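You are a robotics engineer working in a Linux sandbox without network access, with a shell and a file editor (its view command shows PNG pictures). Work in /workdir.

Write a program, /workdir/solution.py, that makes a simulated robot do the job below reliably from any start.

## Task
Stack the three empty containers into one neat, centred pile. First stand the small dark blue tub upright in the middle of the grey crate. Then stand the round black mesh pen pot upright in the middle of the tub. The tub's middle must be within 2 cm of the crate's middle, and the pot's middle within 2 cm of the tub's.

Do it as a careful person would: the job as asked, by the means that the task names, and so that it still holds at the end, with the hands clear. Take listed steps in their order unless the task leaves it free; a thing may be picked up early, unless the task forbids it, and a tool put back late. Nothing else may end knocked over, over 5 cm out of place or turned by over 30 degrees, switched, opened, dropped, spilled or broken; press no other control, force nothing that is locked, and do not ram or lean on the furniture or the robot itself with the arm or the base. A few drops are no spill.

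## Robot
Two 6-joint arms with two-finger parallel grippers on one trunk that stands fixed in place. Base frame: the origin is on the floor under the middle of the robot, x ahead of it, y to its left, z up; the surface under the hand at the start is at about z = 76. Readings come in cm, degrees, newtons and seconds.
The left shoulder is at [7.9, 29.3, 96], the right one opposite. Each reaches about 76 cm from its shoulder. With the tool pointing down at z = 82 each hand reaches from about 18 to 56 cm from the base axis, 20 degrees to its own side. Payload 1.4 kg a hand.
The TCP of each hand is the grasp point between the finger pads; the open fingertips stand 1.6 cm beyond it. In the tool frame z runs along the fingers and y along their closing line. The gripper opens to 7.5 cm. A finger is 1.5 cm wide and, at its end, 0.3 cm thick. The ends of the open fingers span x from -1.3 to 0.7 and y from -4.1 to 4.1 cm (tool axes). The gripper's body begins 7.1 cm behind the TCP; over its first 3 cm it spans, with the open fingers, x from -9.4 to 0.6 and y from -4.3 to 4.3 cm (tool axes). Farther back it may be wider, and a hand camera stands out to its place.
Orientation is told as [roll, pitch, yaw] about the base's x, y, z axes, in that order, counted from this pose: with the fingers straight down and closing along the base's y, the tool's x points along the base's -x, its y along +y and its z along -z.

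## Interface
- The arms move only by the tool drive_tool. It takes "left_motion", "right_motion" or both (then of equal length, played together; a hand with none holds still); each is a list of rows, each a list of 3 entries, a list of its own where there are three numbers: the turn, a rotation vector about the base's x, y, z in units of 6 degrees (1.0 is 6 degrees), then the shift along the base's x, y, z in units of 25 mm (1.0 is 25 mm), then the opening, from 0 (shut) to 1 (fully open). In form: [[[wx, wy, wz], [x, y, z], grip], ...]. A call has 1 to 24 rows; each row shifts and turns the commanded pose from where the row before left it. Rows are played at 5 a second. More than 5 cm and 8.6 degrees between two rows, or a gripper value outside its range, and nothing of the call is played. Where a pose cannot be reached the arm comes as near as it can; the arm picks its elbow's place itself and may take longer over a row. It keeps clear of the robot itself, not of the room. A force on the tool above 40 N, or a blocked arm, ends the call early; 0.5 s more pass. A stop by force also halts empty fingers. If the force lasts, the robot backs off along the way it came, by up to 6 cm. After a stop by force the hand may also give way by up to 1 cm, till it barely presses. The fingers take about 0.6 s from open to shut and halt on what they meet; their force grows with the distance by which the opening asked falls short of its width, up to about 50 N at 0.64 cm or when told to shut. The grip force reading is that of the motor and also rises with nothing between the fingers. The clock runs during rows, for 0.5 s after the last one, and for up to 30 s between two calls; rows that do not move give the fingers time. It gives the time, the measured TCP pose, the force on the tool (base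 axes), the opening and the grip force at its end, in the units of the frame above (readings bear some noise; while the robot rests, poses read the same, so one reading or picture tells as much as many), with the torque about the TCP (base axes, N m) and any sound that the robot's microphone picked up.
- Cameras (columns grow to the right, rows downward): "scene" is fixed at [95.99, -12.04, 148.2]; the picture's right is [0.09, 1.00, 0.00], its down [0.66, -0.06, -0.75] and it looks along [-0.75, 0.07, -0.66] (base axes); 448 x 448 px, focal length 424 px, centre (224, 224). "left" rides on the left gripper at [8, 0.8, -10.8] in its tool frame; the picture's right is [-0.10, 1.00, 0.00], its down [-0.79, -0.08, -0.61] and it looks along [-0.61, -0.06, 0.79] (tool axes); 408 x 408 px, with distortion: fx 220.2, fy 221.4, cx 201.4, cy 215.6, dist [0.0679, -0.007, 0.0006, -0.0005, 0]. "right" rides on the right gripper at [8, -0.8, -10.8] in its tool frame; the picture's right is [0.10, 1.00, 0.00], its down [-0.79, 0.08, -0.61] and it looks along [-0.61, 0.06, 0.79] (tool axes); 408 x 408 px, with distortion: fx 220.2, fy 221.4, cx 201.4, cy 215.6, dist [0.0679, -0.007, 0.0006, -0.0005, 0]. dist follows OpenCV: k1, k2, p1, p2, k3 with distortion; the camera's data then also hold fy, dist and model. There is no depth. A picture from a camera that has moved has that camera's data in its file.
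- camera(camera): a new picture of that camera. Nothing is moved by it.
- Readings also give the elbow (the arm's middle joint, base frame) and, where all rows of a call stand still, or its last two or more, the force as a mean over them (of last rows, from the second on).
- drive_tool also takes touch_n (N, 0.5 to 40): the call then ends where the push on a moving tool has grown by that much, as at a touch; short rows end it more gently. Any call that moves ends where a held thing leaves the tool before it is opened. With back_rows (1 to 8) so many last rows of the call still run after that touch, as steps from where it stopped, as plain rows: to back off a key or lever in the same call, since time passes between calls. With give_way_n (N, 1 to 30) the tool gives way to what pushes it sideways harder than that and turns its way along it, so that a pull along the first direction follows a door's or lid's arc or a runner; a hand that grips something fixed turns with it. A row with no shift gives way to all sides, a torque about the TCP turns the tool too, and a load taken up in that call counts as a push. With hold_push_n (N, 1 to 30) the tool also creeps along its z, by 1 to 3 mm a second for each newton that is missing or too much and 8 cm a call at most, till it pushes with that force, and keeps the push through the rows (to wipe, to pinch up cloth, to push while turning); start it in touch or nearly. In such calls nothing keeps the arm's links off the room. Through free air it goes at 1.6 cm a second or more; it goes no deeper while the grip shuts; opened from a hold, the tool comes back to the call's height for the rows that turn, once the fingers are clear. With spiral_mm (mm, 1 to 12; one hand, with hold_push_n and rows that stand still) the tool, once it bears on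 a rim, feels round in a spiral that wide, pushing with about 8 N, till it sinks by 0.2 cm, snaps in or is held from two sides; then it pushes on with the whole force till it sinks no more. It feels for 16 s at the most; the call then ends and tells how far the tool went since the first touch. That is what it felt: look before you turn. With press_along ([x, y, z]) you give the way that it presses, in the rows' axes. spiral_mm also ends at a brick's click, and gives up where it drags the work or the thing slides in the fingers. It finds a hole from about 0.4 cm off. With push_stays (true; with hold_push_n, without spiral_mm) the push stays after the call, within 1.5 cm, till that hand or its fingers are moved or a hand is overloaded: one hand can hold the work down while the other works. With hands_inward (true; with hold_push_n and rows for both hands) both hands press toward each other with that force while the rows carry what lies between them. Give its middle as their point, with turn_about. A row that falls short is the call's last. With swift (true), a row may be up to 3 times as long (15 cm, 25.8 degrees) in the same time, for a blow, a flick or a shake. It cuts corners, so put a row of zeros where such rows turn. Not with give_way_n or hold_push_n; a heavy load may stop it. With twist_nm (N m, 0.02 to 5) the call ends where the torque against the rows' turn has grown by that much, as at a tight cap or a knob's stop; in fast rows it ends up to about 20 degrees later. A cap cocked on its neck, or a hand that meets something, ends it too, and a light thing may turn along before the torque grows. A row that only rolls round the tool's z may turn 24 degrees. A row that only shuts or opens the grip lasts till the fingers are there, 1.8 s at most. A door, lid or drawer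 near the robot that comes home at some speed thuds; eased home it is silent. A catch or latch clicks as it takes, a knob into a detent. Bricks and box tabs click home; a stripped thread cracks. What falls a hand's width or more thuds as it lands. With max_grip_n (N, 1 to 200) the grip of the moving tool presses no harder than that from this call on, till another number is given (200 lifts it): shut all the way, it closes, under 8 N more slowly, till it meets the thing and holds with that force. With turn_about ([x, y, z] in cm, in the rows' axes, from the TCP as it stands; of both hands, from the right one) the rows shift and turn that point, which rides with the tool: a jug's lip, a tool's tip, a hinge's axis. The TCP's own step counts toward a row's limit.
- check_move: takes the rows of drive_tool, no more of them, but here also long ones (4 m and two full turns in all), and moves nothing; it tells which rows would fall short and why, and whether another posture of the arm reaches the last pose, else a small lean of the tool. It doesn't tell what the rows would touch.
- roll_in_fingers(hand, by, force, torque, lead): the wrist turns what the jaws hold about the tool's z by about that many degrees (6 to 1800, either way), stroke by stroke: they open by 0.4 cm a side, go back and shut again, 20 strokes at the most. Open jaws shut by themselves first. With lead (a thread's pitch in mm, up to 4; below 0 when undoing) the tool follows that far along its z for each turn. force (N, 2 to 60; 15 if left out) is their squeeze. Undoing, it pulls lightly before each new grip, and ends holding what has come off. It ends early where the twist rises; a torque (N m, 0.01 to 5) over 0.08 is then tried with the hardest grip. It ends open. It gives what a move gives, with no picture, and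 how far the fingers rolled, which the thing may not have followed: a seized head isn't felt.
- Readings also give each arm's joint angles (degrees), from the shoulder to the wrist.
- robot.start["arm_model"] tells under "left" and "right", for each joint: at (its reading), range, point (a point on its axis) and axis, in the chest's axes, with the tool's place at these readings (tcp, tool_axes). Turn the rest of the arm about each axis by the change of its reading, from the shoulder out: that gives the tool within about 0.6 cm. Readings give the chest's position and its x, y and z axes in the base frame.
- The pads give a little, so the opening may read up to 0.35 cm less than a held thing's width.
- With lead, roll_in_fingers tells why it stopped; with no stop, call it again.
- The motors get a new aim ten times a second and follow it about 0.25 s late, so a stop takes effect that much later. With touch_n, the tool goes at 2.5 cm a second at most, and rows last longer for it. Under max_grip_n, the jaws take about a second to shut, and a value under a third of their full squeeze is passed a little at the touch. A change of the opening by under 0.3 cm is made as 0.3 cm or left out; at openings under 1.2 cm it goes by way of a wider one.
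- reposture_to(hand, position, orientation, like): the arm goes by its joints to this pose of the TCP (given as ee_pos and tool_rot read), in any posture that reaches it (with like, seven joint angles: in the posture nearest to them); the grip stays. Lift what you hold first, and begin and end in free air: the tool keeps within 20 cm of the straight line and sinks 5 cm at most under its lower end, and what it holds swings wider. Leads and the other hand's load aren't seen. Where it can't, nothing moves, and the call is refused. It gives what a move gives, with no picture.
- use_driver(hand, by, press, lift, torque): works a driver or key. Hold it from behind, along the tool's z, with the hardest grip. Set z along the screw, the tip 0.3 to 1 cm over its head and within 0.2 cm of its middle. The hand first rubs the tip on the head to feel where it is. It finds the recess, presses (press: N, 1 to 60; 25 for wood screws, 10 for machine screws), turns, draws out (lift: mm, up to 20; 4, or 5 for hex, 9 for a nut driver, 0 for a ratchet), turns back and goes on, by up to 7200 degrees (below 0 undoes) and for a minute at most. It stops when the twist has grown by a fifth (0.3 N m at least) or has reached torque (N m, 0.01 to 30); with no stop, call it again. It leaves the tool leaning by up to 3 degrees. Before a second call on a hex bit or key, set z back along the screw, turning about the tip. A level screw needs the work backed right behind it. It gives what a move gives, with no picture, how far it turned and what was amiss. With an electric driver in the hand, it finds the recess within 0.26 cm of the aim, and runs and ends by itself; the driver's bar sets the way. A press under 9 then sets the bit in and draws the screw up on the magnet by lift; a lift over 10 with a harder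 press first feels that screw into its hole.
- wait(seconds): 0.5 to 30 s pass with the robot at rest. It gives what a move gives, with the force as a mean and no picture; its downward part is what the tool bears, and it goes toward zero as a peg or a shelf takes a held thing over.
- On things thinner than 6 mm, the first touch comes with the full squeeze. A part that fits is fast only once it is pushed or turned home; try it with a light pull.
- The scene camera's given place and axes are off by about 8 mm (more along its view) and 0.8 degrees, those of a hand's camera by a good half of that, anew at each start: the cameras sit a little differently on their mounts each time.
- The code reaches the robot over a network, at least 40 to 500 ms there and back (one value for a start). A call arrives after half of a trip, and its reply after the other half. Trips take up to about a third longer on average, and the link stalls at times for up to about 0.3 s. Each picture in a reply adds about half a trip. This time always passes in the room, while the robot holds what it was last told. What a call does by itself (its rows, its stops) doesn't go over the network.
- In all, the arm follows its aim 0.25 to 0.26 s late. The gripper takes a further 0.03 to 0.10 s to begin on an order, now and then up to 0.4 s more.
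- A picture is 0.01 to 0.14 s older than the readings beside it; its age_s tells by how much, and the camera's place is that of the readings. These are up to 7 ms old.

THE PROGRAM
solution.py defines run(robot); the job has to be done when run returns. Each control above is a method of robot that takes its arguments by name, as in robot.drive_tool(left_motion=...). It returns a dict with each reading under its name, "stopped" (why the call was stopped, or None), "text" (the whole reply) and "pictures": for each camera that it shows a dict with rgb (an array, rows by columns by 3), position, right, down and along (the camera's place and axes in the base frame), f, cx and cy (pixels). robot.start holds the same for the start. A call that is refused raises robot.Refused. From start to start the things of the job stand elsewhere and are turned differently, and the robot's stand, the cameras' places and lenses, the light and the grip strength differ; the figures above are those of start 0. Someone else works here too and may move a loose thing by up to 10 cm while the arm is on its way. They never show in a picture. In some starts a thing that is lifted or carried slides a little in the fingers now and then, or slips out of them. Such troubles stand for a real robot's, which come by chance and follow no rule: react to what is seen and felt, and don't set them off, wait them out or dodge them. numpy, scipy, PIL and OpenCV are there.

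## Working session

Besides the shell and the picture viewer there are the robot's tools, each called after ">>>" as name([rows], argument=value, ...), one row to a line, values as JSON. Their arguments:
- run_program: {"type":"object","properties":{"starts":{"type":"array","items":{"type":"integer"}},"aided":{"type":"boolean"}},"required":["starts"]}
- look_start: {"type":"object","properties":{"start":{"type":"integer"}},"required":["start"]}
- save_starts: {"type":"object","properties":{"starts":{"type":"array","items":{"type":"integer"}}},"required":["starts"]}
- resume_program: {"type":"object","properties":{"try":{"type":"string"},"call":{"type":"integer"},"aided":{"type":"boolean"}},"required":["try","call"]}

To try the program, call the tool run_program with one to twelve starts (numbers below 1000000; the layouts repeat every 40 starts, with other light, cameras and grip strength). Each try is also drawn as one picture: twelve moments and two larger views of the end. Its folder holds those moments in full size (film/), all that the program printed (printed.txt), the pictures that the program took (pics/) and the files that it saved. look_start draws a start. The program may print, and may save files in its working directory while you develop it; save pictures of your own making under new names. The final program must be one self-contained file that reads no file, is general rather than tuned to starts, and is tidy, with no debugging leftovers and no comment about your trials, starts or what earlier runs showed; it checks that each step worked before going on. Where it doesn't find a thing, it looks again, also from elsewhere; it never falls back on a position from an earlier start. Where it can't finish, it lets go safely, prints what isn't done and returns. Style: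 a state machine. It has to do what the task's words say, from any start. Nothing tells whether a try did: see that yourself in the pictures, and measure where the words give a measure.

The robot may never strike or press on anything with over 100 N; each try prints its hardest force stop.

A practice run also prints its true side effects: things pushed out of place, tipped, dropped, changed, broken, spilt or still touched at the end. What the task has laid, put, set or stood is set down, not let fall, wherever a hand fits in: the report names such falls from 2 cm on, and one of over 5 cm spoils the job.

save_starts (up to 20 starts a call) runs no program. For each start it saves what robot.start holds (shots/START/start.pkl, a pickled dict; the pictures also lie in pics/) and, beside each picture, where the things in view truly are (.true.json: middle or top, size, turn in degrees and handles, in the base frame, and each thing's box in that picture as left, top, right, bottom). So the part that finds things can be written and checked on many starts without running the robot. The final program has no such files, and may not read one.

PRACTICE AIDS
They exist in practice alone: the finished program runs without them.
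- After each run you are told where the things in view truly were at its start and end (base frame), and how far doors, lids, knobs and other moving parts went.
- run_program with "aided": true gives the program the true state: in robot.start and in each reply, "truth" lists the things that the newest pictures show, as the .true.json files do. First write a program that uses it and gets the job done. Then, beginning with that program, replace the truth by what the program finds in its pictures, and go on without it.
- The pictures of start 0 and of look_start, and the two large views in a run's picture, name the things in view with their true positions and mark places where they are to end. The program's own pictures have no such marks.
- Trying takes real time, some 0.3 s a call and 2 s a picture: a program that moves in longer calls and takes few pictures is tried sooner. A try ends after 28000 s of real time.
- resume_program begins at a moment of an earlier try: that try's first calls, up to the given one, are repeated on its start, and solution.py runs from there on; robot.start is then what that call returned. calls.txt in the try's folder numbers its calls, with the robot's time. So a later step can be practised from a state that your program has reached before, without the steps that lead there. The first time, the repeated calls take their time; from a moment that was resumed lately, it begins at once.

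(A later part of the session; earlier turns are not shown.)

```bash
cd /workdir && cut -c1-250 runs/008_start12/dbg.txt
```

```text
 == survey t0 cpu0
   path n8 margin 1.71 to [28.0, 32.1, 107.0, 0.0, -18.0, 0.0] 0.0s
    #1 l n8 [27.9, 32.2, 106.8] [-0.4, -17.2, -0.2] F[1.0, 1.6, 0.3] w7.5 t2.4 
   path n12 margin 0.35 to [28.0, -32.1, 107.0, 0.0, -18.0, 0.0] 0.0s
    #3 r n12 [28.1, -32.0, 106.4] [-0.3, -17.2, -0.1] F[0.9, 0.0, -0.2] w7.5 t6.4 
  look1 ['c', 't', 'p'] miss[] c[47.4, -6.5, 84.5]e[0.4, 0.5, 0.0] t[44.5, 24.6, 80.6]e[0.5, 0.6, 0.0] p[38.4, -36.5, 80.9]e[0.4, 0.5, 0.0] h[0.1, 0.5, 0.0][-1.7, -1.5, -0.1] sc0.79/474 st0.86/170 sp0.76/192 lc0.33/160 lt0.80/165 rc0.73/357 rp0.73/19
 == decide t6.4 cpu19
   plan left tub->crate margin 3.00 [48.6, 30.6, 83.9, -5.7, -24.9, 1.8] [51.3, -0.4, 85.1, -5.7, -24.9, 2.6]
 == approach t6.4 cpu19
    #8 l n3 [27.9, 32.2, 106.9] [-0.1, -17.4, -0.1] F[-0.7, 1.7, -0.6] w3.6 t28.7 
   path n12 margin 2.84 to [48.6, 30.6, 90.4, -5.7, -24.9, 1.8] 0.0s
    #9 l n12 [47.7, 30.9, 89.5] [-5.7, -20.8, 0.7] F[-7.2, 1.0, -1.4] w3.6 t32.0 
  look2 ['t'] miss[] c[47.3, -6.6, 84.5]e[0.3, 0.4, 0.0] t[44.5, 24.6, 80.6]e[0.5, 0.6, 0.0] p[38.5, -36.5, 80.9]e[0.5, 0.5, 0.0] h[0.5, 0.7, 0.7][1.2, -3.8, -0.1] sc0.81/473 st0.86/139 sp0.78/190 lc0.45/35 lt0.67/90 1.8s 
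    #12 l n2 [48.6, 29.8, 88.3] [-4.9, -22.4, 0.9] F[1.4, 1.0, 1.3] w3.6 t36.2 
    #13 l n1 [48.3, 29.9, 87.8] [-4.2, -21.4, 0.9] F[-5.3, 0.3, 0.1] w3.6 t37.3 
  look3 ['t'] miss[] c[47.3, -6.6, 84.5]e[0.3, 0.4, 0.0] t[44.5, 24.6, 80.6]e[0.5, 0.6, 0.0] p[38.5, -36.5, 80.9]e[0.5, 0.5, 0.0] h[0.5, 0.8, 0.7][1.6, -3.6, 0.1] sc0.81/473 st0.86/133 sp0.77/190 lc0.46/31 lt0.65/87 1.9s 
 == grasp t37.3 cpu23
    #16 l n5 [48.0, 29.9, 83.2] [-4.0, -21.1, 1.6] F[2.1, 0.3, 2.2] w3.6 t43.0 
  look4 ['t'] miss[] c[47.3, -6.6, 84.5]e[0.3, 0.4, 0.0] t[44.5, 24.6, 80.6]e[0.5, 0.6, 0.0] p[38.6, -36.5, 80.9]e[0.6, 0.5, 0.0] h[0.4, 0.7, 0.6][2.2, -4.0, -0.1] sc0.81/473 st0.85/126 sp0.77/190 lc0.37/7 lt0.57/84 1.7s 
    #19 l n3 [47.9, 29.9, 83.1] [-4.0, -21.1, 1.5] F[-0.3, 0.6, 0.8] w0.25 t47.3 
 == lift t47.3 cpu24
    #20 l n4 [47.2, 30.0, 85.1] [-4.0, -18.9, 1.6] F[-1.0, -0.4, -3.6] w0.26 t49.0 
  look5 [] miss[] c[47.4, -6.6, 84.5]e[0.4, 0.4, 0.0] t[43.9, 24.5, 81.9]e[0.4, 0.6, -0.1]tilt2/1 p[38.6, -36.5, 80.9]e[0.6, 0.5, 0.0] h[0.4, 0.7, 0.4][1.9, -4.0, -0.0] sc0.81/473 st0.86/129 sp0.77/190 lc0.42/7 lt0.74/59 1.1s hold[-0.1, -0.1, 0.3, -0
 == carry t49.0 cpu26
   path n35 margin 1.61 to [51.1, -0.4, 89.2, -6.4, -25.3, 2.2] 0.6s
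    #23 l n22 [48.7, 12.1, 102.8] [-14.5, -18.6, 7.5] F[-4.6, 2.0, -3.1] w0.25 t57.0 
  look6 ['c'] miss[] c[47.4, -6.6, 84.5]e[0.4, 0.4, 0.0] t[45.2, 5.4, 100.7]e[0.1, 0.4, -0.3]tilt11/11 p[38.7, -36.5, 80.9]e[0.7, 0.5, 0.0] h[-0.0, 0.2, 0.1][2.8, -4.4, -0.9] sc0.79/429 st0.76/128 sp0.77/189 lc0.65/84 lt0.76/59 3.7s hold[-0.1, -0.1, 
   path n9 margin 1.37 to [51.2, -0.4, 89.2, -6.4, -26.4, 2.7] 0.0s
    #26 l n17 [50.9, -0.2, 89.0] [-2.3, -21.5, 1.0] F[6.7, -4.3, 1.2] w0.25 t66.2 
  look7 [] miss[] c[47.4, -6.5, 84.5]e[0.4, 0.5, 0.0] t[47.6, -6.3, 85.1]e[0.5, 0.5, -0.3]tilt3/2 p[38.7, -36.4, 80.9]e[0.7, 0.6, 0.0] h[0.2, 0.1, -0.2][2.7, -3.4, -1.9] sc0.75/385 st0.81/88 sp0.77/190 lc0.71/76 lt0.55/59 1.1s hold[-0.0, -0.1, 0.2, -
 == align t66.2 cpu31
    #29 l n2 [50.7, -0.2, 86.6] [-2.1, -21.3, 0.6] F[-4.0, 3.2, -2.2] w0.25 t69.7 
    #30 l n2 [51.3, -0.7, 88.0] [-3.0, -22.9, -0.1] F[1.6, -0.4, -1.1] w0.25 t71.0 
    #31 l n1 [51.0, -0.5, 87.2] [-2.4, -22.6, -0.2] F[2.1, -1.2, -1.1] w0.25 t72.1 
  look8 [] miss[] c[47.4, -6.5, 84.5]e[0.4, 0.5, 0.0] t[47.6, -6.5, 83.4]e[0.4, 0.6, -0.1]tilt5/4 p[38.7, -36.4, 80.9]e[0.7, 0.6, 0.0] h[0.3, 0.1, 0.0][3.0, -3.4, -1.9] sc0.75/382 st0.78/58 sp0.77/190 lc0.81/59 lt0.59/58 1.2s hold[0.1, -0.1, 0.1, -1.
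 == set_down t72.1 cpu32
    #34 l n5 [51.3, -0.4, 86.1] [-2.9, -23.1, 0.1] F[2.0, -1.9, -0.2] w0.25 t76.2 
    #35 l n2 [51.3, -0.5, 86.0] [-3.3, -23.4, 0.1] F[3.1, -1.4, 2.7] w0.25 t77.5 
    #36 l n3 [51.3, -0.6, 85.5] [-3.7, -23.5, 0.2] F[1.8, -1.5, -0.3] w2.15 t79.1 
    #37 l n6 [51.7, -0.8, 91.1] [-4.0, -24.0, 0.3] F[8.1, -5.0, 1.0] w2.15 t81.2 
 == inspect t81.2 cpu32
   path n13 margin 1.10 to [31.3, 7.7, 106.0, 0.0, -18.0, -41.4] 0.0s
    #38 l n13 [31.3, 7.4, 106.0] [3.5, -15.0, -42.7] F[2.9, -3.7, 3.3] w2.15 t84.7 
    #39 l n3 [31.2, 7.5, 105.9] [3.5, -14.3, -42.9] F[-0.2, 0.1, -0.9] w7.5 t86.5 
  look9 ['c', 't'] miss[] c[47.6, -6.4, 84.5]e[0.6, 0.6, 0.0] t[48.2, -6.8, 81.8]e[0.6, 0.5, 0.0] p[38.7, -36.3, 80.9]e[0.7, 0.7, 0.0] h[-0.2, -0.9, 0.3][0.1, -3.4, -2.2] sc0.78/413 st0.61/118 sp0.78/191 lc0.67/366 lt0.72/154 lp0.59/49 4.6s 
 == decide t86.5 cpu37
   plan right pot->tub margin 3.00 [34.9, -36.3, 85.1, 0.0, -20.0, 90.0] [44.4, -6.8, 86.6, -0.0, -20.0, 90.5]
 == approach t86.5 cpu37
   path n12 margin 2.20 to [28.0, 32.1, 107.0, 0.0, -18.0, 0.0] 0.0s
    #42 l n12 [28.4, 33.0, 106.6] [1.3, -14.9, -2.2] F[0.5, -1.4, 0.1] w7.5 t95.5 
    #43 r n3 [28.1, -32.0, 106.7] [0.0, -17.9, -0.2] F[1.5, 0.0, 0.4] w3.6 t97.2 
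   path n11 margin 3.14 to [34.9, -36.3, 91.6, 0.0, -20.0, 90.0] 0.0s
    #44 r n22 [34.6, -36.8, 91.5] [-1.3, -18.4, 89.3] F[-2.8, 0.2, -0.2] w3.6 t102.5 
  look10 ['p'] miss[] c[47.4, -6.5, 84.5]e[0.4, 0.5, 0.0] t[48.3, -6.7, 81.8]e[0.7, 0.6, 0.0] p[38.4, -36.6, 80.9]e[0.4, 0.4, 0.0] h[0.5, 0.4, 0.3][1.6, -0.4, -0.1] sc0.80/411 st0.68/116 sp0.77/192 rc0.54/64 rt0.13/14 rp0.59/198 1.3s 
    #47 r n3 [34.4, -37.1, 89.7] [1.0, -19.4, 90.5] F[2.5, 0.7, 2.0] w3.6 t106.3 
    #48 r n1 [34.0, -36.9, 89.2] [1.6, -19.6, 90.1] F[-2.3, 0.0, 1.8] w3.6 t107.3 
  look11 ['p'] miss[] c[47.3, -6.6, 84.5]e[0.3, 0.4, 0.0] t[48.3, -6.7, 81.8]e[0.7, 0.6, 0.0] p[38.4, -36.5, 80.9]e[0.4, 0.5, 0.0] h[0.7, 0.5, 0.1][1.5, 0.8, -0.6] sc0.80/411 st0.66/116 sp0.77/185 rc0.58/39 rp0.59/189 1.3s 
 == grasp t107.3 cpu40
    #51 r n5 [33.9, -37.2, 85.1] [1.6, -20.4, 89.0] F[0.2, 0.8, 1.4] w3.6 t112.2 
  look12 ['p'] miss[] c[47.3, -6.6, 84.5]e[0.3, 0.4, 0.0] t[48.3, -6.8, 81.8]e[0.7, 0.5, 0.0] p[38.4, -36.6, 80.9]e[0.4, 0.4, 0.0] h[0.8, 0.6, 0.1][1.4, 0.4, -0.7] sc0.80/411 st0.68/116 sp0.75/159 rc0.50/31 rp0.64/175 1.5s 
    #54 r n3 [33.8, -37.2, 85.0] [2.0, -20.5, 88.9] F[0.0, 0.5, 0.6] w0.5 t116.7 
 == lift t116.7 cpu41
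    #55 r n4 [33.4, -37.1, 87.7] [3.6, -20.9, 88.3] F[-1.9, 2.5, -3.2] w0.5 t118.5 
  look13 [] miss[] c[47.4, -6.5, 84.5]e[0.4, 0.5, 0.0] t[48.3, -6.7, 81.8]e[0.7, 0.6, 0.0] p[37.9, -36.1, 83.6]e[0.4, 0.5, -0.1]tilt1/2 h[0.7, 0.4, 0.2][1.6, 1.0, -1.2] sc0.80/410 st0.68/116 sp0.80/167 rc0.50/21 rp0.67/152 1.4s hold[-0.5, 0.0, 0.3, 2
 == carry t118.5 cpu43
   path n34 margin 1.71 to [44.5, -7.3, 89.7, 2.3, -19.0, 89.9] 0.4s
    #58 r n24 [40.1, -17.7, 102.7] [-2.1, -19.4, 84.0] F[-0.8, -0.5, -1.1] w0.5 t127.0 
    #59 r n8 [42.6, -8.5, 96.9] [2.2, -20.4, 90.5] F[-1.5, -0.4, -1.8] w0.5 t129.4 
  look14 ['t'] miss[] c[47.4, -6.5, 84.5]e[0.4, 0.5, 0.0] t[48.2, -6.6, 81.8]e[0.6, 0.7, 0.0] p[47.2, -7.4, 92.9]e[0.9, 0.5, 0.3]tilt1/1 h[0.9, 0.6, 0.2][-0.8, -0.1, -0.5] sc0.79/384 st0.61/116 sp0.60/173 rc0.69/93 rt0.74/116 rp0.69/151 3.4s hold[-0.
   path n5 margin 1.64 to [44.5, -7.0, 89.5, 1.9, -19.9, 89.7] 0.0s
    #62 r n5 [43.4, -7.5, 89.6] [1.6, -19.9, 89.2] F[-1.2, -1.0, -0.2] w0.5 t135.8 
  look15 [] miss[] c[47.5, -6.5, 84.5]e[0.5, 0.5, 0.0] t[48.2, -6.6, 81.8]e[0.6, 0.7, 0.0] p[47.7, -6.7, 85.5]e[0.6, 0.5, 0.2]tilt2/1 h[0.6, 0.4, -0.0][0.3, -0.2, -0.8] sc0.79/384 st0.55/99 sp0.59/151 rc0.80/24 rt0.80/122 rp0.70/136 1.3s hold[-0.3, 0
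 == align t135.8 cpu48
    #65 r n2 [43.6, -7.7, 87.4] [3.9, -19.3, 88.1] F[-10.2, -3.9, -1.3] w0.5 t139.4 
    #66 r n1 [44.2, -7.3, 87.9] [3.2, -20.3, 88.1] F[-7.0, -3.7, -2.2] w0.5 t140.5 
  look16 [] miss[] c[47.5, -6.5, 84.5]e[0.5, 0.5, 0.0] t[48.2, -6.6, 81.8]e[0.6, 0.7, 0.0] p[48.4, -6.3, 83.7]e[0.6, 0.5, 0.1]tilt1/0 h[0.5, 0.5, 0.0][0.1, -0.4, -1.1] sc0.78/384 st0.55/93 sp0.60/142 rc0.70/11 rt0.79/121 rp0.69/130 1.6s hold[-0.3, 0.
 == set_down t140.5 cpu50
    #69 r n3 [44.4, -7.4, 86.9] [3.1, -20.4, 88.1] F[-2.6, -1.2, 0.4] w0.5 t144.8 
    #70 r n1 [44.5, -7.3, 86.7] [3.0, -20.5, 88.1] F[-2.8, -0.7, 1.6] w0.5 t146.0 
    #71 r n3 [44.7, -7.2, 86.6] [2.4, -20.8, 88.6] F[0.7, 0.3, 1.3] w2.2 t147.6 
    #72 r n6 [44.4, -7.4, 90.8] [3.7, -20.1, 88.1] F[-2.5, -1.8, -3.3] w2.2 t149.8 
    #73 r n2 [44.9, -7.1, 92.3] [2.2, -21.0, 88.7] F[0.6, 0.0, -2.5] w2.2 t151.2 
 == inspect t151.2 cpu50
   path n9 margin 2.51 to [40.3, -10.6, 106.0, 0.0, -18.0, 29.5] 0.0s
    #74 r n9 [39.9, -11.3, 105.4] [1.0, -17.1, 28.4] F[-2.2, -1.9, -3.7] w2.2 t153.8 
    #75 r n3 [39.9, -11.3, 105.5] [0.6, -17.2, 28.2] F[0.5, -0.2, -1.1] w7.45 t155.7 
  look17 ['c', 't', 'p'] miss[] c[47.5, -6.6, 84.5]e[0.5, 0.4, 0.0] t[48.3, -6.8, 81.8]e[0.7, 0.5, 0.0] p[48.7, -6.4, 82.4]e[0.6, 0.4, 0.0] h[0.2, 0.8, -0.1][-0.5, -0.5, -0.3] sc0.80/410 st0.59/118 sp0.63/163 rc0.75/314 rt0.56/203 rp0.65/198 4.9s 
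 == decide t155.7 cpu55
 == finish t155.7 cpu55
   path n12 margin 2.70 to [28.0, -32.1, 107.0, 0.0, -18.0, 0.0] 0.0s
    #78 r n12 [27.8, -33.0, 106.9] [-1.0, -17.8, -0.4] F[4.5, 1.4, 4.6] w7.45 t164.9 
  look18 ['c', 't', 'p'] miss[] c[47.5, -6.8, 84.5]e[0.5, 0.2, 0.0] t[48.2, -7.0, 81.8]e[0.6, 0.3, 0.0] p[48.6, -6.4, 82.4]e[0.5, 0.4, 0.0] h[0.0, 0.3, 0.5][-1.4, -1.0, -0.2] sc0.79/410 st0.64/118 sp0.63/164 lc0.68/88 lt0.78/66 lp0.59/59 rc0.70/225 r
Done: the tub is 0.7 cm off the crate's middle, the pot 0.7 cm off the tub's.
```

View /workdir/runs/008_start12/film.png

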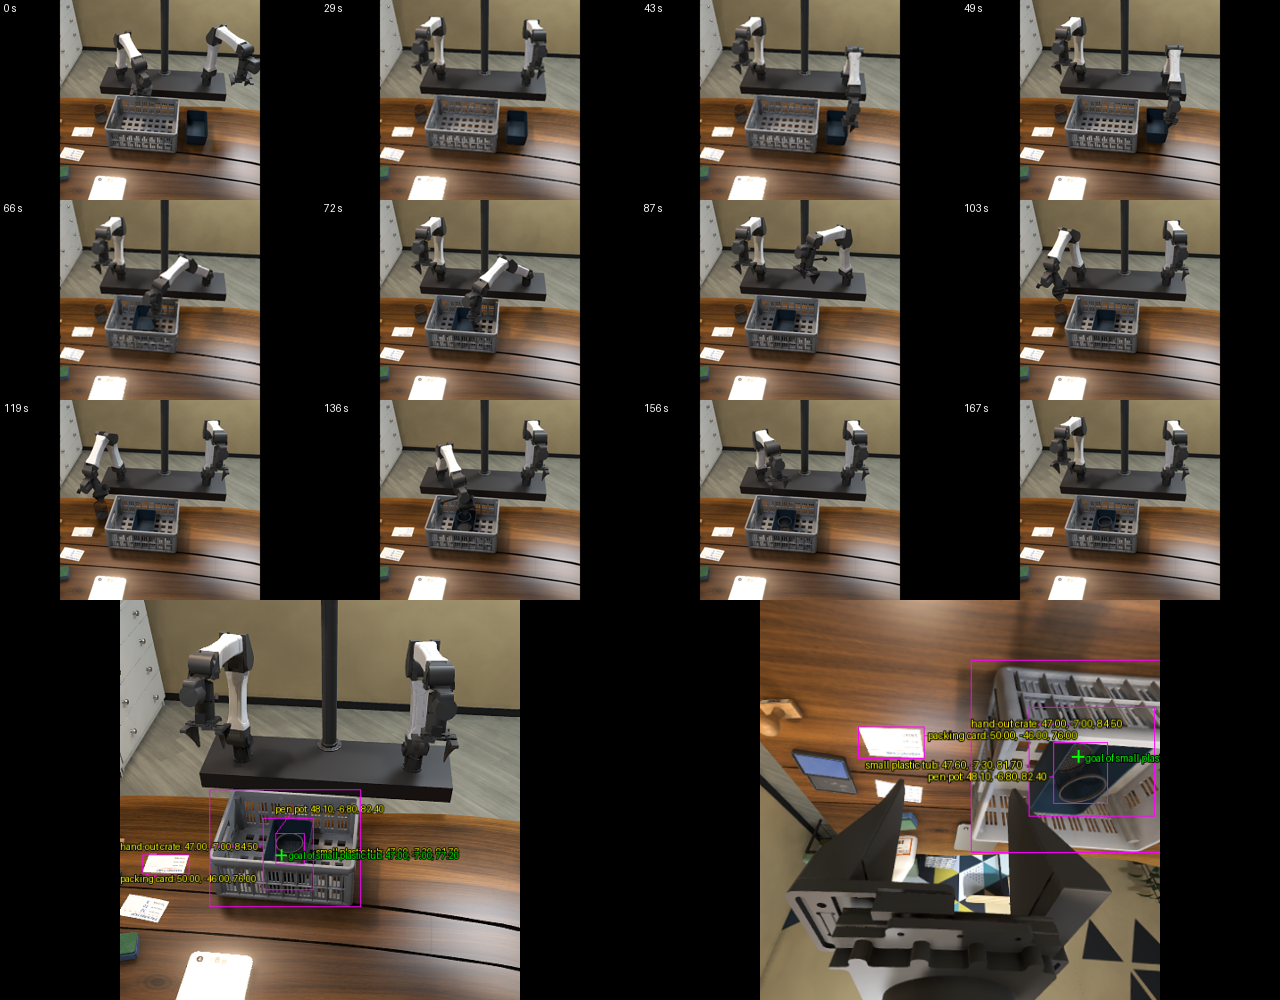

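```bash
cd /workdir; wc -l src/*.py dev/t_debug.py; cat src/a_geom.py src/b_arm.py
```

```text
  222 src/a_geom.py
  167 src/b_arm.py
  147 src/c_plan.py
  180 src/d_see.py
  148 src/e_world.py
  299 src/f_job.py
   63 dev/t_debug.py
 1226 total
import itertools
from collections import namedtuple

import cv2
import numpy as np
from scipy.optimize import minimize
from scipy.spatial.transform import Rotation

# ------------------------------------------------------------------ geometry (cm, degrees)

TABLE_Z = 76.0
SIDES = ("left", "right")
TOOL_DOWN = np.diag([-1.0, 1.0, -1.0])


def frame(position=(0, 0, 0), axes=np.eye(3)):
    """4 x 4 poses from positions and rotation matrices; leading axes broadcast."""
    position, axes = np.asarray(position, float), np.asarray(axes, float)
    pose = np.zeros(np.broadcast_shapes(position.shape[:-1], axes.shape[:-2]) + (4, 4))
    pose[..., :3, :3], pose[..., :3, 3], pose[..., 3, 3] = axes, position, 1
    return pose


def turn(axis, degrees):
    """Poses that turn about one of the axes x, y, z."""
    i = "xyz".index(axis)
    j, k = (i + 1) % 3, (i + 2) % 3
    angle = np.radians(degrees)
    pose = frame(np.zeros(np.shape(angle) + (3,)))
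    pose[..., j, j] = pose[..., k, k] = np.cos(angle)
    pose[..., k, j], pose[..., j, k] = np.sin(angle), -np.sin(angle)
    return pose


def moved(pose, points):
    return points @ np.swapaxes(pose[..., :3, :3], -1, -2) + pose[..., None, :3, 3]


def placed(pose, balls):
    return np.c_[moved(pose, balls[:, :3]), balls[:, 3]]


def raised(pose, height):
    return frame((0, 0, height)) @ pose


def standing(x, y, z, yaw):
    return frame((x, y, z)) @ turn("z", yaw)


def yaw_of(pose):
    return np.degrees(np.arctan2(pose[1, 0], pose[0, 0]))


def tilt_of(pose):
    return np.degrees(np.arccos(np.clip(pose[..., 2, 2], -1, 1)))


def gap_between(a, b):
    """Shift and turn (a rotation vector) that lead from pose a to pose b, in base axes."""
    return b[:3, 3] - a[:3, 3], Rotation.from_matrix(b[:3, :3] @ a[:3, :3].T).as_rotvec(degrees=True)


def tool_pose(coords):
    """Tool poses from x, y, z, roll, pitch, yaw as the robot tells them."""
    c = np.asarray(coords, float)
    return frame(c[..., :3]) @ turn("z", c[..., 5]) @ turn("y", c[..., 4]) @ turn("x", c[..., 3]) @ frame(axes=TOOL_DOWN)


def tool_coords(pose):
    return np.r_[pose[:3, 3], Rotation.from_matrix(pose[:3, :3] @ TOOL_DOWN).as_euler("xyz", degrees=True)]


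def outline(half_x, half_y, radius, z, step):
    """Points round a level rounded rectangle, and their outward normals."""
    points, normals = [], []
    for quarter, (out, along) in enumerate([(half_x, half_y), (half_y, half_x)] * 2):
        axes = turn("z", 90 * quarter)[:3, :3]
        count = round(2 * (along - radius) / step)
        for i in range(count):
            points.append(axes @ (out, ((2 * i + 1) / count - 1) * (along - radius), z))
            normals.append(axes[:, 0])
        count = round(np.pi / 2 * radius / step)
        for i in range(count):
            normal = turn("z", 90 * (i + 0.5) / count)[:3, 0]
            points.append(axes @ ((out - radius, along - radius, z) + radius * normal))
            normals.append(axes @ normal)
    return np.array(points), np.array(normals)


# ------------------------------------------------------------------ the containers

# How an edge looks: weights of the steps, from outside to inside, in brightness, in brightness
# either way, in colour away from the table's orange, and in colour toward blue.
LIGHT_GREY = (1.0, 0.0, 1.0, -1.0)
DARK_GREY = (-0.35, 0.6, 1.2, -2.0)
DARK_BLUE = (-0.25, 0.25, 1.1, 1.4)
LIT = (1.0, 0.0, 0.0, 0.0)


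def edges(points, outward, look, tangents=None):
    """Rows of point, outward direction, tangent and look. Edges are level unless tangents are given."""
    tangents = np.cross(outward, (0, 0, 1)) if tangents is None else tangents
    return np.hstack([np.broadcast_to(part, (len(points), np.shape(part)[-1])) for part in (points, outward, tangents, look)])


class Container:
    """An open container. Its frame lies under the middle of its foot, x along its length."""

    opaque = True
    yaws = range(0, 180, 3)

    def __init__(self, name, length, width, height, corner, taper, wall, floor):
        self.name, self.half, self.height = name, np.array([length, width]) / 2, height
        self.corner, self.taper, self.wall, self.floor = corner, taper, wall, floor
        levels = [self.ring(z, step=2.5)[0] for z in np.linspace(0, height, 4)]
        self.balls = np.c_[np.vstack(levels), np.zeros(sum(map(len, levels)))]
        self.fine_rim = self.ring(height, step=0.15)

    def ring(self, z, inset=0.0, step=1.0):
        inset += self.taper * (1 - z / self.height)
        return outline(*(self.half - inset), self.corner - inset, z, step)

    def beside_wall(self, points):
        """Level distance of points in its frame from the wall's middle, below 0 inside."""
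        x = np.abs(points[..., 0]) - (self.half[0] - self.corner)
        y = np.abs(points[..., 1]) - (self.half[1] - self.corner)
        outside = np.hypot(np.maximum(x, 0), np.maximum(y, 0)) + np.minimum(np.maximum(x, y), 0) - self.corner
        return outside + self.wall / 2 + self.taper * np.clip(1 - points[..., 2] / self.height, 0, 1)

    def distance(self, points):
        """Distance of points in its frame from its walls, below 0 within them."""
        side, above = np.abs(self.beside_wall(points)) - self.wall / 2, points[..., 2] - self.height
        return np.hypot(np.maximum(side, 0), np.maximum(above, 0)) + np.minimum(np.maximum(side, above), 0)

    def surrounds(self, pose, point):
        return self.beside_wall(moved(np.linalg.inv(pose), point[None]))[0] < 0

    def middle(self, pose):
        return pose[:3, 3] + pose[:3, 2] * self.height / 2

    def same_place(self, a, b, within=1.2):
        twist = (yaw_of(a) - yaw_of(b) + 90) % 180 - 90 if len(self.yaws) > 1 else 0
        return np.linalg.norm(a[:3, 3] - b[:3, 3]) < within and abs(twist) < 4 * within

    def faces(self, eye, points, normals):
        """Whether the wall's outer face at these points is turned toward the eye."""
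        return ((eye - points) * (normals - (0, 0, self.taper / self.height))).sum(-1) > 0

    def flanks(self, eye, look):
        """The two upright edges of its silhouette."""
        points, normals = self.fine_rim
        front = self.faces(eye, points, normals)
        flanks = [np.zeros((0, 13))]
        for i in np.nonzero(front != np.roll(front, 1))[0]:
            down = -self.taper * normals[i] - (0, 0, self.height)
            shares = np.linspace(0.12, 0.88, int(self.height))[:, None]
            flanks.append(edges(points[i] + shares * down, normals[i], look, down / np.linalg.norm(down)))
        return np.vstack(flanks)

    def hides(self, eye, points):
        """Which of the points in its frame lie behind its walls or under its floor."""
        rays = eye - points
        first, last = (np.clip((z - points[:, 2]) / np.maximum(rays[:, 2], 1e-3), 0, 1) for z in (0, self.height))
        side = self.beside_wall(points + np.linspace(first, last, 10)[..., None] * rays)
        meets, leaves = side.min(0) < self.wall / 2 - 0.1, side.max(0) > -self.wall / 2 - 0.1
        return meets & (leaves | (points[:, 2] < 0.1)) & (last > 0.002)


class Crate(Container):
    def __init__(self):
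        super().__init__("crate", 40.0, 30.0, 17.0, corner=2.0, taper=0.0, wall=1.0, floor=1.2)
        inner, normals = self.ring(self.height, self.wall, 1.2)
        hole, sides = outline(1.25, 1.25, 0, self.floor, 1.25)
        grid = [(4.256 * (i - 3.5), 4.82 * (j - 2), 0) for i in range(8) for j in range(5)]
        self.rings = [edges(*self.ring(self.height, 0, 1.2), LIGHT_GREY), edges(inner, -normals, LIT),
                      np.vstack([edges(hole + place, -sides, LIGHT_GREY) for place in grid])]
        self.foot = edges(*self.ring(0, 0.4, 1.2), LIGHT_GREY)

    def edges(self, eye):
        outer, inner, holes = self.rings
        shown = [holes[~self.hides(eye, holes[:, :3])], self.flanks(eye, LIGHT_GREY),
                 self.foot[self.faces(eye, self.foot[:, :3], self.foot[:, 3:6])]]
        return np.vstack(shown + [outer, inner] * int(eye[2] > self.height + 2))


class Tub(Container):
    def __init__(self):
        super().__init__("tub", 21.5, 12.7, 9.1, corner=2.0, taper=0.82, wall=0.25, floor=0.3)
        self.rings = [edges(*self.ring(z, 0, 0.5), DARK_BLUE) for z in (self.height, 0)]

    def edges(self, eye):
        rim, foot = self.rings
        near = self.faces(eye, rim[:, :3], rim[:, 3:6])
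        return np.vstack([rim[~near], edges(rim[near, :3], rim[near, 3:6], LIT), self.flanks(eye, DARK_BLUE),
                          foot[self.faces(eye, foot[:, :3], foot[:, 3:6])]])


class Pot(Container):
    opaque = False
    yaws = [0]

    def __init__(self):
        super().__init__("pot", 8.0, 8.0, 9.8, corner=4.0, taper=0.0, wall=0.35, floor=0.3)
        inner, normals = self.ring(9.5, 0.5, 0.4)
        self.rings = [edges(*self.ring(9.5, -0.15, 0.4), DARK_GREY), edges(inner, -normals, DARK_GREY),
                      edges(*self.ring(0.5, -0.1, 0.4), DARK_GREY)]
        # The wire bands at its rim and foot: middle line, half section, and which of their two outlines show.
        self.bands = [(self.ring(9.5, 0.18, 0.4), np.array([0.17, 0.17, 0.36]), (1, -1)),
                      (self.ring(0.52, 0.18, 0.4), np.array([0.18, 0.18, 0.54]), (1,))]

    def edges(self, eye):
        shown = [self.flanks(eye, DARK_GREY)]
        for (points, normals), section, signs in self.bands:
            tangents = np.cross(normals, (0, 0, 1))
            across = np.cross(eye - points, tangents) * np.sign(eye[2] - points[:, 2:])
            across /= np.linalg.norm(across * section, axis=1, keepdims=True)
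            shown += [edges(points + s * across * section**2, s * across, DARK_GREY, tangents) for s in signs]
        return np.vstack(shown)


STACK = CRATE, TUB, POT = Crate(), Tub(), Pot()


# ------------------------------------------------------------------ the arms

FULL_OPENING = 7.5


class Trouble(Exception):
    """A step did not go as it should."""


def hand_balls(opening):
    """Balls (x, y, z, radius) that fill a hand, in its tool frame. The fingertips come first."""
    tips = [(0.2, 1.2, 0.3), (-0.8, 1.2, 0.3), (0.1, -0.4, 0.6), (-1.4, -0.4, 0.6), (0, -2, 1), (-2.3, -2, 1)]
    roots = [(0, -4.5, 1.6), (-4.5, -4.5, 1.6), (0, -7, 2.3), (-4.5, -7, 2.3), (-8.8, -7, 2.3)]
    balls = [(x, s * (opening / 2 + thick - 0.45), z, 0.45) for x, z, thick in tips + roots for s in (-1, 1)]
    balls += [(x, y, -8.5, 1.1) for x in (-0.5, -4.4, -8.3) for y in (-3.4, 0, 3.4)]
    balls += [(-4.4, 0, z, 3.2) for z in (-11, -15, -19)] + [(-8.5, 0, -16.6, 3.5)]
    balls += [(x, 0, -12, 0.9) for x in (0.5, 2.5, 4.5, 6.5)] + [(8.9, y, -12, 1.8) for y in (-0.8, 0.8)]
    return np.array(balls)


TIP_BALLS = 12


class Fingers:
    """The fingers as the hand's own camera sees them, in the tool frame."""

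    INNER = np.array([(0.55, 0, 1.47), (-0.73, 0, 1.37), (-2.23, 0, -0.5), (-4.12, 0, -3.5)])
    OUTER = np.array([(0.55, 0.18, 1.47), (0.55, 0.42, 0), (0.55, 0.94, -2), (0.55, 2.04, -4.5)])
    ROOT = np.array([(0.55, 3.1, -6.6), (-6.3, 0, -7)])

    def __init__(self, opening):
        self.hulls, pieces = [], []
        for mirror in np.array([(1, 1, 1), (1, -1, 1)]):
            inner, outer, root = ((part + (0, opening / 2, 0)) * mirror for part in (self.INNER, self.OUTER, self.ROOT))
            self.hulls.append(np.c_[np.vstack([inner, outer, root]), np.full(10, 0.22)])
            for line, outward in ((inner, (0, -1, 0.3)), (outer, (0, 1, 0.3))):
                for a, b in zip(line, line[1:]):
                    length = np.linalg.norm(b - a)
                    points = np.linspace(a, b, int(4 * length) + 2)[1:-1]
                    pieces.append(edges(points, mirror * outward, DARK_GREY, (b - a) / length))
        self.rows = np.vstack(pieces)

    def edges(self, eye):
        return self.rows


class Arm:
    """One arm: its kinematics, its readings and how far they are off."""

    def __init__(self, robot, side):
        self.robot, self.side = robot, side
        model = robot.start["arm_model"][side]
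        point, tool = np.array(model["point"]), frame(model["tcp"], np.transpose(model["tool_axes"]))
        self.base = np.r_[point[0, :2], point[1, 2]] + robot.start["chest position"]
        self.shoulder_out = np.linalg.norm(point[1, :2] - point[0, :2])
        self.upper, self.fore = np.linalg.norm(point[3] - point[1]), np.linalg.norm(point[4] - point[3])
        wrist = point[6] + tool[:3, 2] * (tool[:3, 2] @ (point[5] - point[6]))
        self.neck = np.linalg.norm(wrist - point[4])
        self.wrist = moved(np.linalg.inv(tool), wrist[None])[0]
        self.pitch_limit, self.roll_limit = model["range"][4][1], model["range"][6][1]
        self.shift, self.twist = np.zeros(3), np.eye(3)
        self.mount = None  # the camera's pose in the tool frame
        self.travel = np.inf  # how far it has moved since its camera last told where it is
        self.command = self.read = self.reading(robot.start)
        self.grip, self.opening = 1.0, robot.start[side + "_width"]

    def reading(self, reply):
        return tool_pose(np.r_[reply[self.side + "_ee_pos"], reply[self.side + "_tool_rot"]])

    def note(self, reply):
        shift, rotation = gap_between(self.read, self.reading(reply))
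        way = np.linalg.norm(np.r_[shift, 0.3 * rotation])
        self.read, self.opening = self.reading(reply), reply[self.side + "_width"]
        self.travel, self.shift = self.travel + way, self.shift * np.exp(-way / 60)

    @property
    def pose(self):
        """Where the tool is believed to be."""
        return frame(self.read[:3, 3] + self.shift, self.read[:3, :3] @ self.twist)

    def believe(self, pose):
        self.travel = 0.0
        self.shift, self.twist = pose[:3, 3] - self.read[:3, 3], self.read[:3, :3].T @ pose[:3, :3]

    def as_read(self, poses):
        return frame(poses[..., :3, 3] - self.shift, poses[..., :3, :3] @ self.twist.T)

    def posture(self, poses):
        """For tool poses: the reach to spare (cm, or 3 degrees of a joint for each) and the joints' places."""
        poses = self.as_read(poses)
        wrist = moved(poses, self.wrist[None])[..., 0, :] - self.base
        radius = np.hypot(wrist[..., 0], wrist[..., 1])
        out, up = wrist * (1, 1, 0) / radius[..., None], np.array([0, 0, 1.0])
        pitch = np.arctan2((poses[..., :3, 2] * out).sum(-1), poses[..., 2, 2]) % (2 * np.pi)
        ahead = radius - self.shoulder_out - self.neck * np.sin(pitch)
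        above = wrist[..., 2] - self.neck * np.cos(pitch)
        span = np.hypot(ahead, above)
        bend = np.arccos(np.clip((span**2 - self.upper**2 - self.fore**2) / (2 * self.upper * self.fore), -1, 1))
        lean = np.arctan2(ahead, above) - np.arctan2(self.fore * np.sin(bend), self.upper + self.fore * np.cos(bend))
        wrist_pitch = np.degrees(pitch - lean - bend) - 13.8
        across = np.cos(pitch)[..., None] * out - np.sin(pitch)[..., None] * up
        roll = np.degrees(np.arctan2((poses[..., :3, 1] * across).sum(-1), (poses[..., :3, 0] * across).sum(-1)))
        spare = np.minimum.reduce([self.upper + self.fore - span, radius - 17, span - 18,
                                   (self.pitch_limit - abs(wrist_pitch)) / 3, (self.roll_limit - abs(roll)) / 3])
        shoulder = self.base + self.shoulder_out * out
        elbow = shoulder + self.upper * (np.sin(lean)[..., None] * out + np.cos(lean)[..., None] * up)
        return spare, (shoulder, elbow, shoulder + ahead[..., None] * out + above[..., None] * up)

    def spare_reach(self, poses):
        return self.posture(poses)[0]

    def link_balls(self):
        """Balls round the upper arm and the forearm, in the base frame."""
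        shoulder, elbow, end = self.posture(self.pose)[1]
        places = np.vstack([np.linspace(shoulder - (0, 0, 5), elbow, 8), np.linspace(elbow, end, 7)])
        return np.c_[places, np.full(len(places), 4.8)]

    def follow(self, poses, step=3.5):
        """Drives through the tool poses, at most step cm a row."""
        self.command_through(self.as_read(np.array(poses)), step)

    def nudge(self, goal, step=1.0, **options):
        """Adds what lies between the tool and a nearby goal to the command, and so keeps what makes up for the sag."""
        shift, rotation = gap_between(self.pose, goal)
        axes = Rotation.from_rotvec(rotation, degrees=True).as_matrix() @ self.command[:3, :3]
        self.command_through([frame(self.command[:3, 3] + shift, axes)], step, **options)

    def is_at(self, goal, within):
        shift, rotation = gap_between(self.pose, goal)
        return np.linalg.norm(shift) < within and np.linalg.norm(rotation) < 5 * within

    def settle(self, goal, within=0.3):
        """Takes up what the soft joints leave between the tool and a nearby goal in free air."""
        for _ in range(3):
            if not self.is_at(goal, within):
                self.nudge(goal)

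    def command_through(self, commands, step, **options):
        rows = []
        for command in commands:
            shift, rotation = gap_between(self.command, command)
            count = int(max(1, np.ceil(np.linalg.norm(shift) / step), np.ceil(np.linalg.norm(rotation) / 7)))
            rows += [[(rotation / count / 6).tolist(), (shift / count / 2.5).tolist(), self.grip]] * count
            self.command = command
        for first in range(0, len(rows), 24):
            self.play(rows[first:first + 24], **options)

    def set_opening(self, opening):
        if self.grip != opening / FULL_OPENING:
            self.grip = opening / FULL_OPENING
            self.play([[[0, 0, 0], [0, 0, 0], self.grip]] * 3)

    def pinches_wall(self):
        return self.grip == 0 and 0.1 < self.opening < 0.9

    def play(self, rows, **options):
        try:
            reply = self.robot.drive_tool(**{self.side + "_motion": rows}, **options)
        except self.robot.Refused as refusal:
            self.command = self.read
            raise Trouble(f"the {self.side} arm refused a move: {refusal}") from refusal
        self.note(reply)
        if reply["stopped"]:
            self.command = self.read
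            raise Trouble(f"the {self.side} arm stopped: {reply['stopped']}")
```

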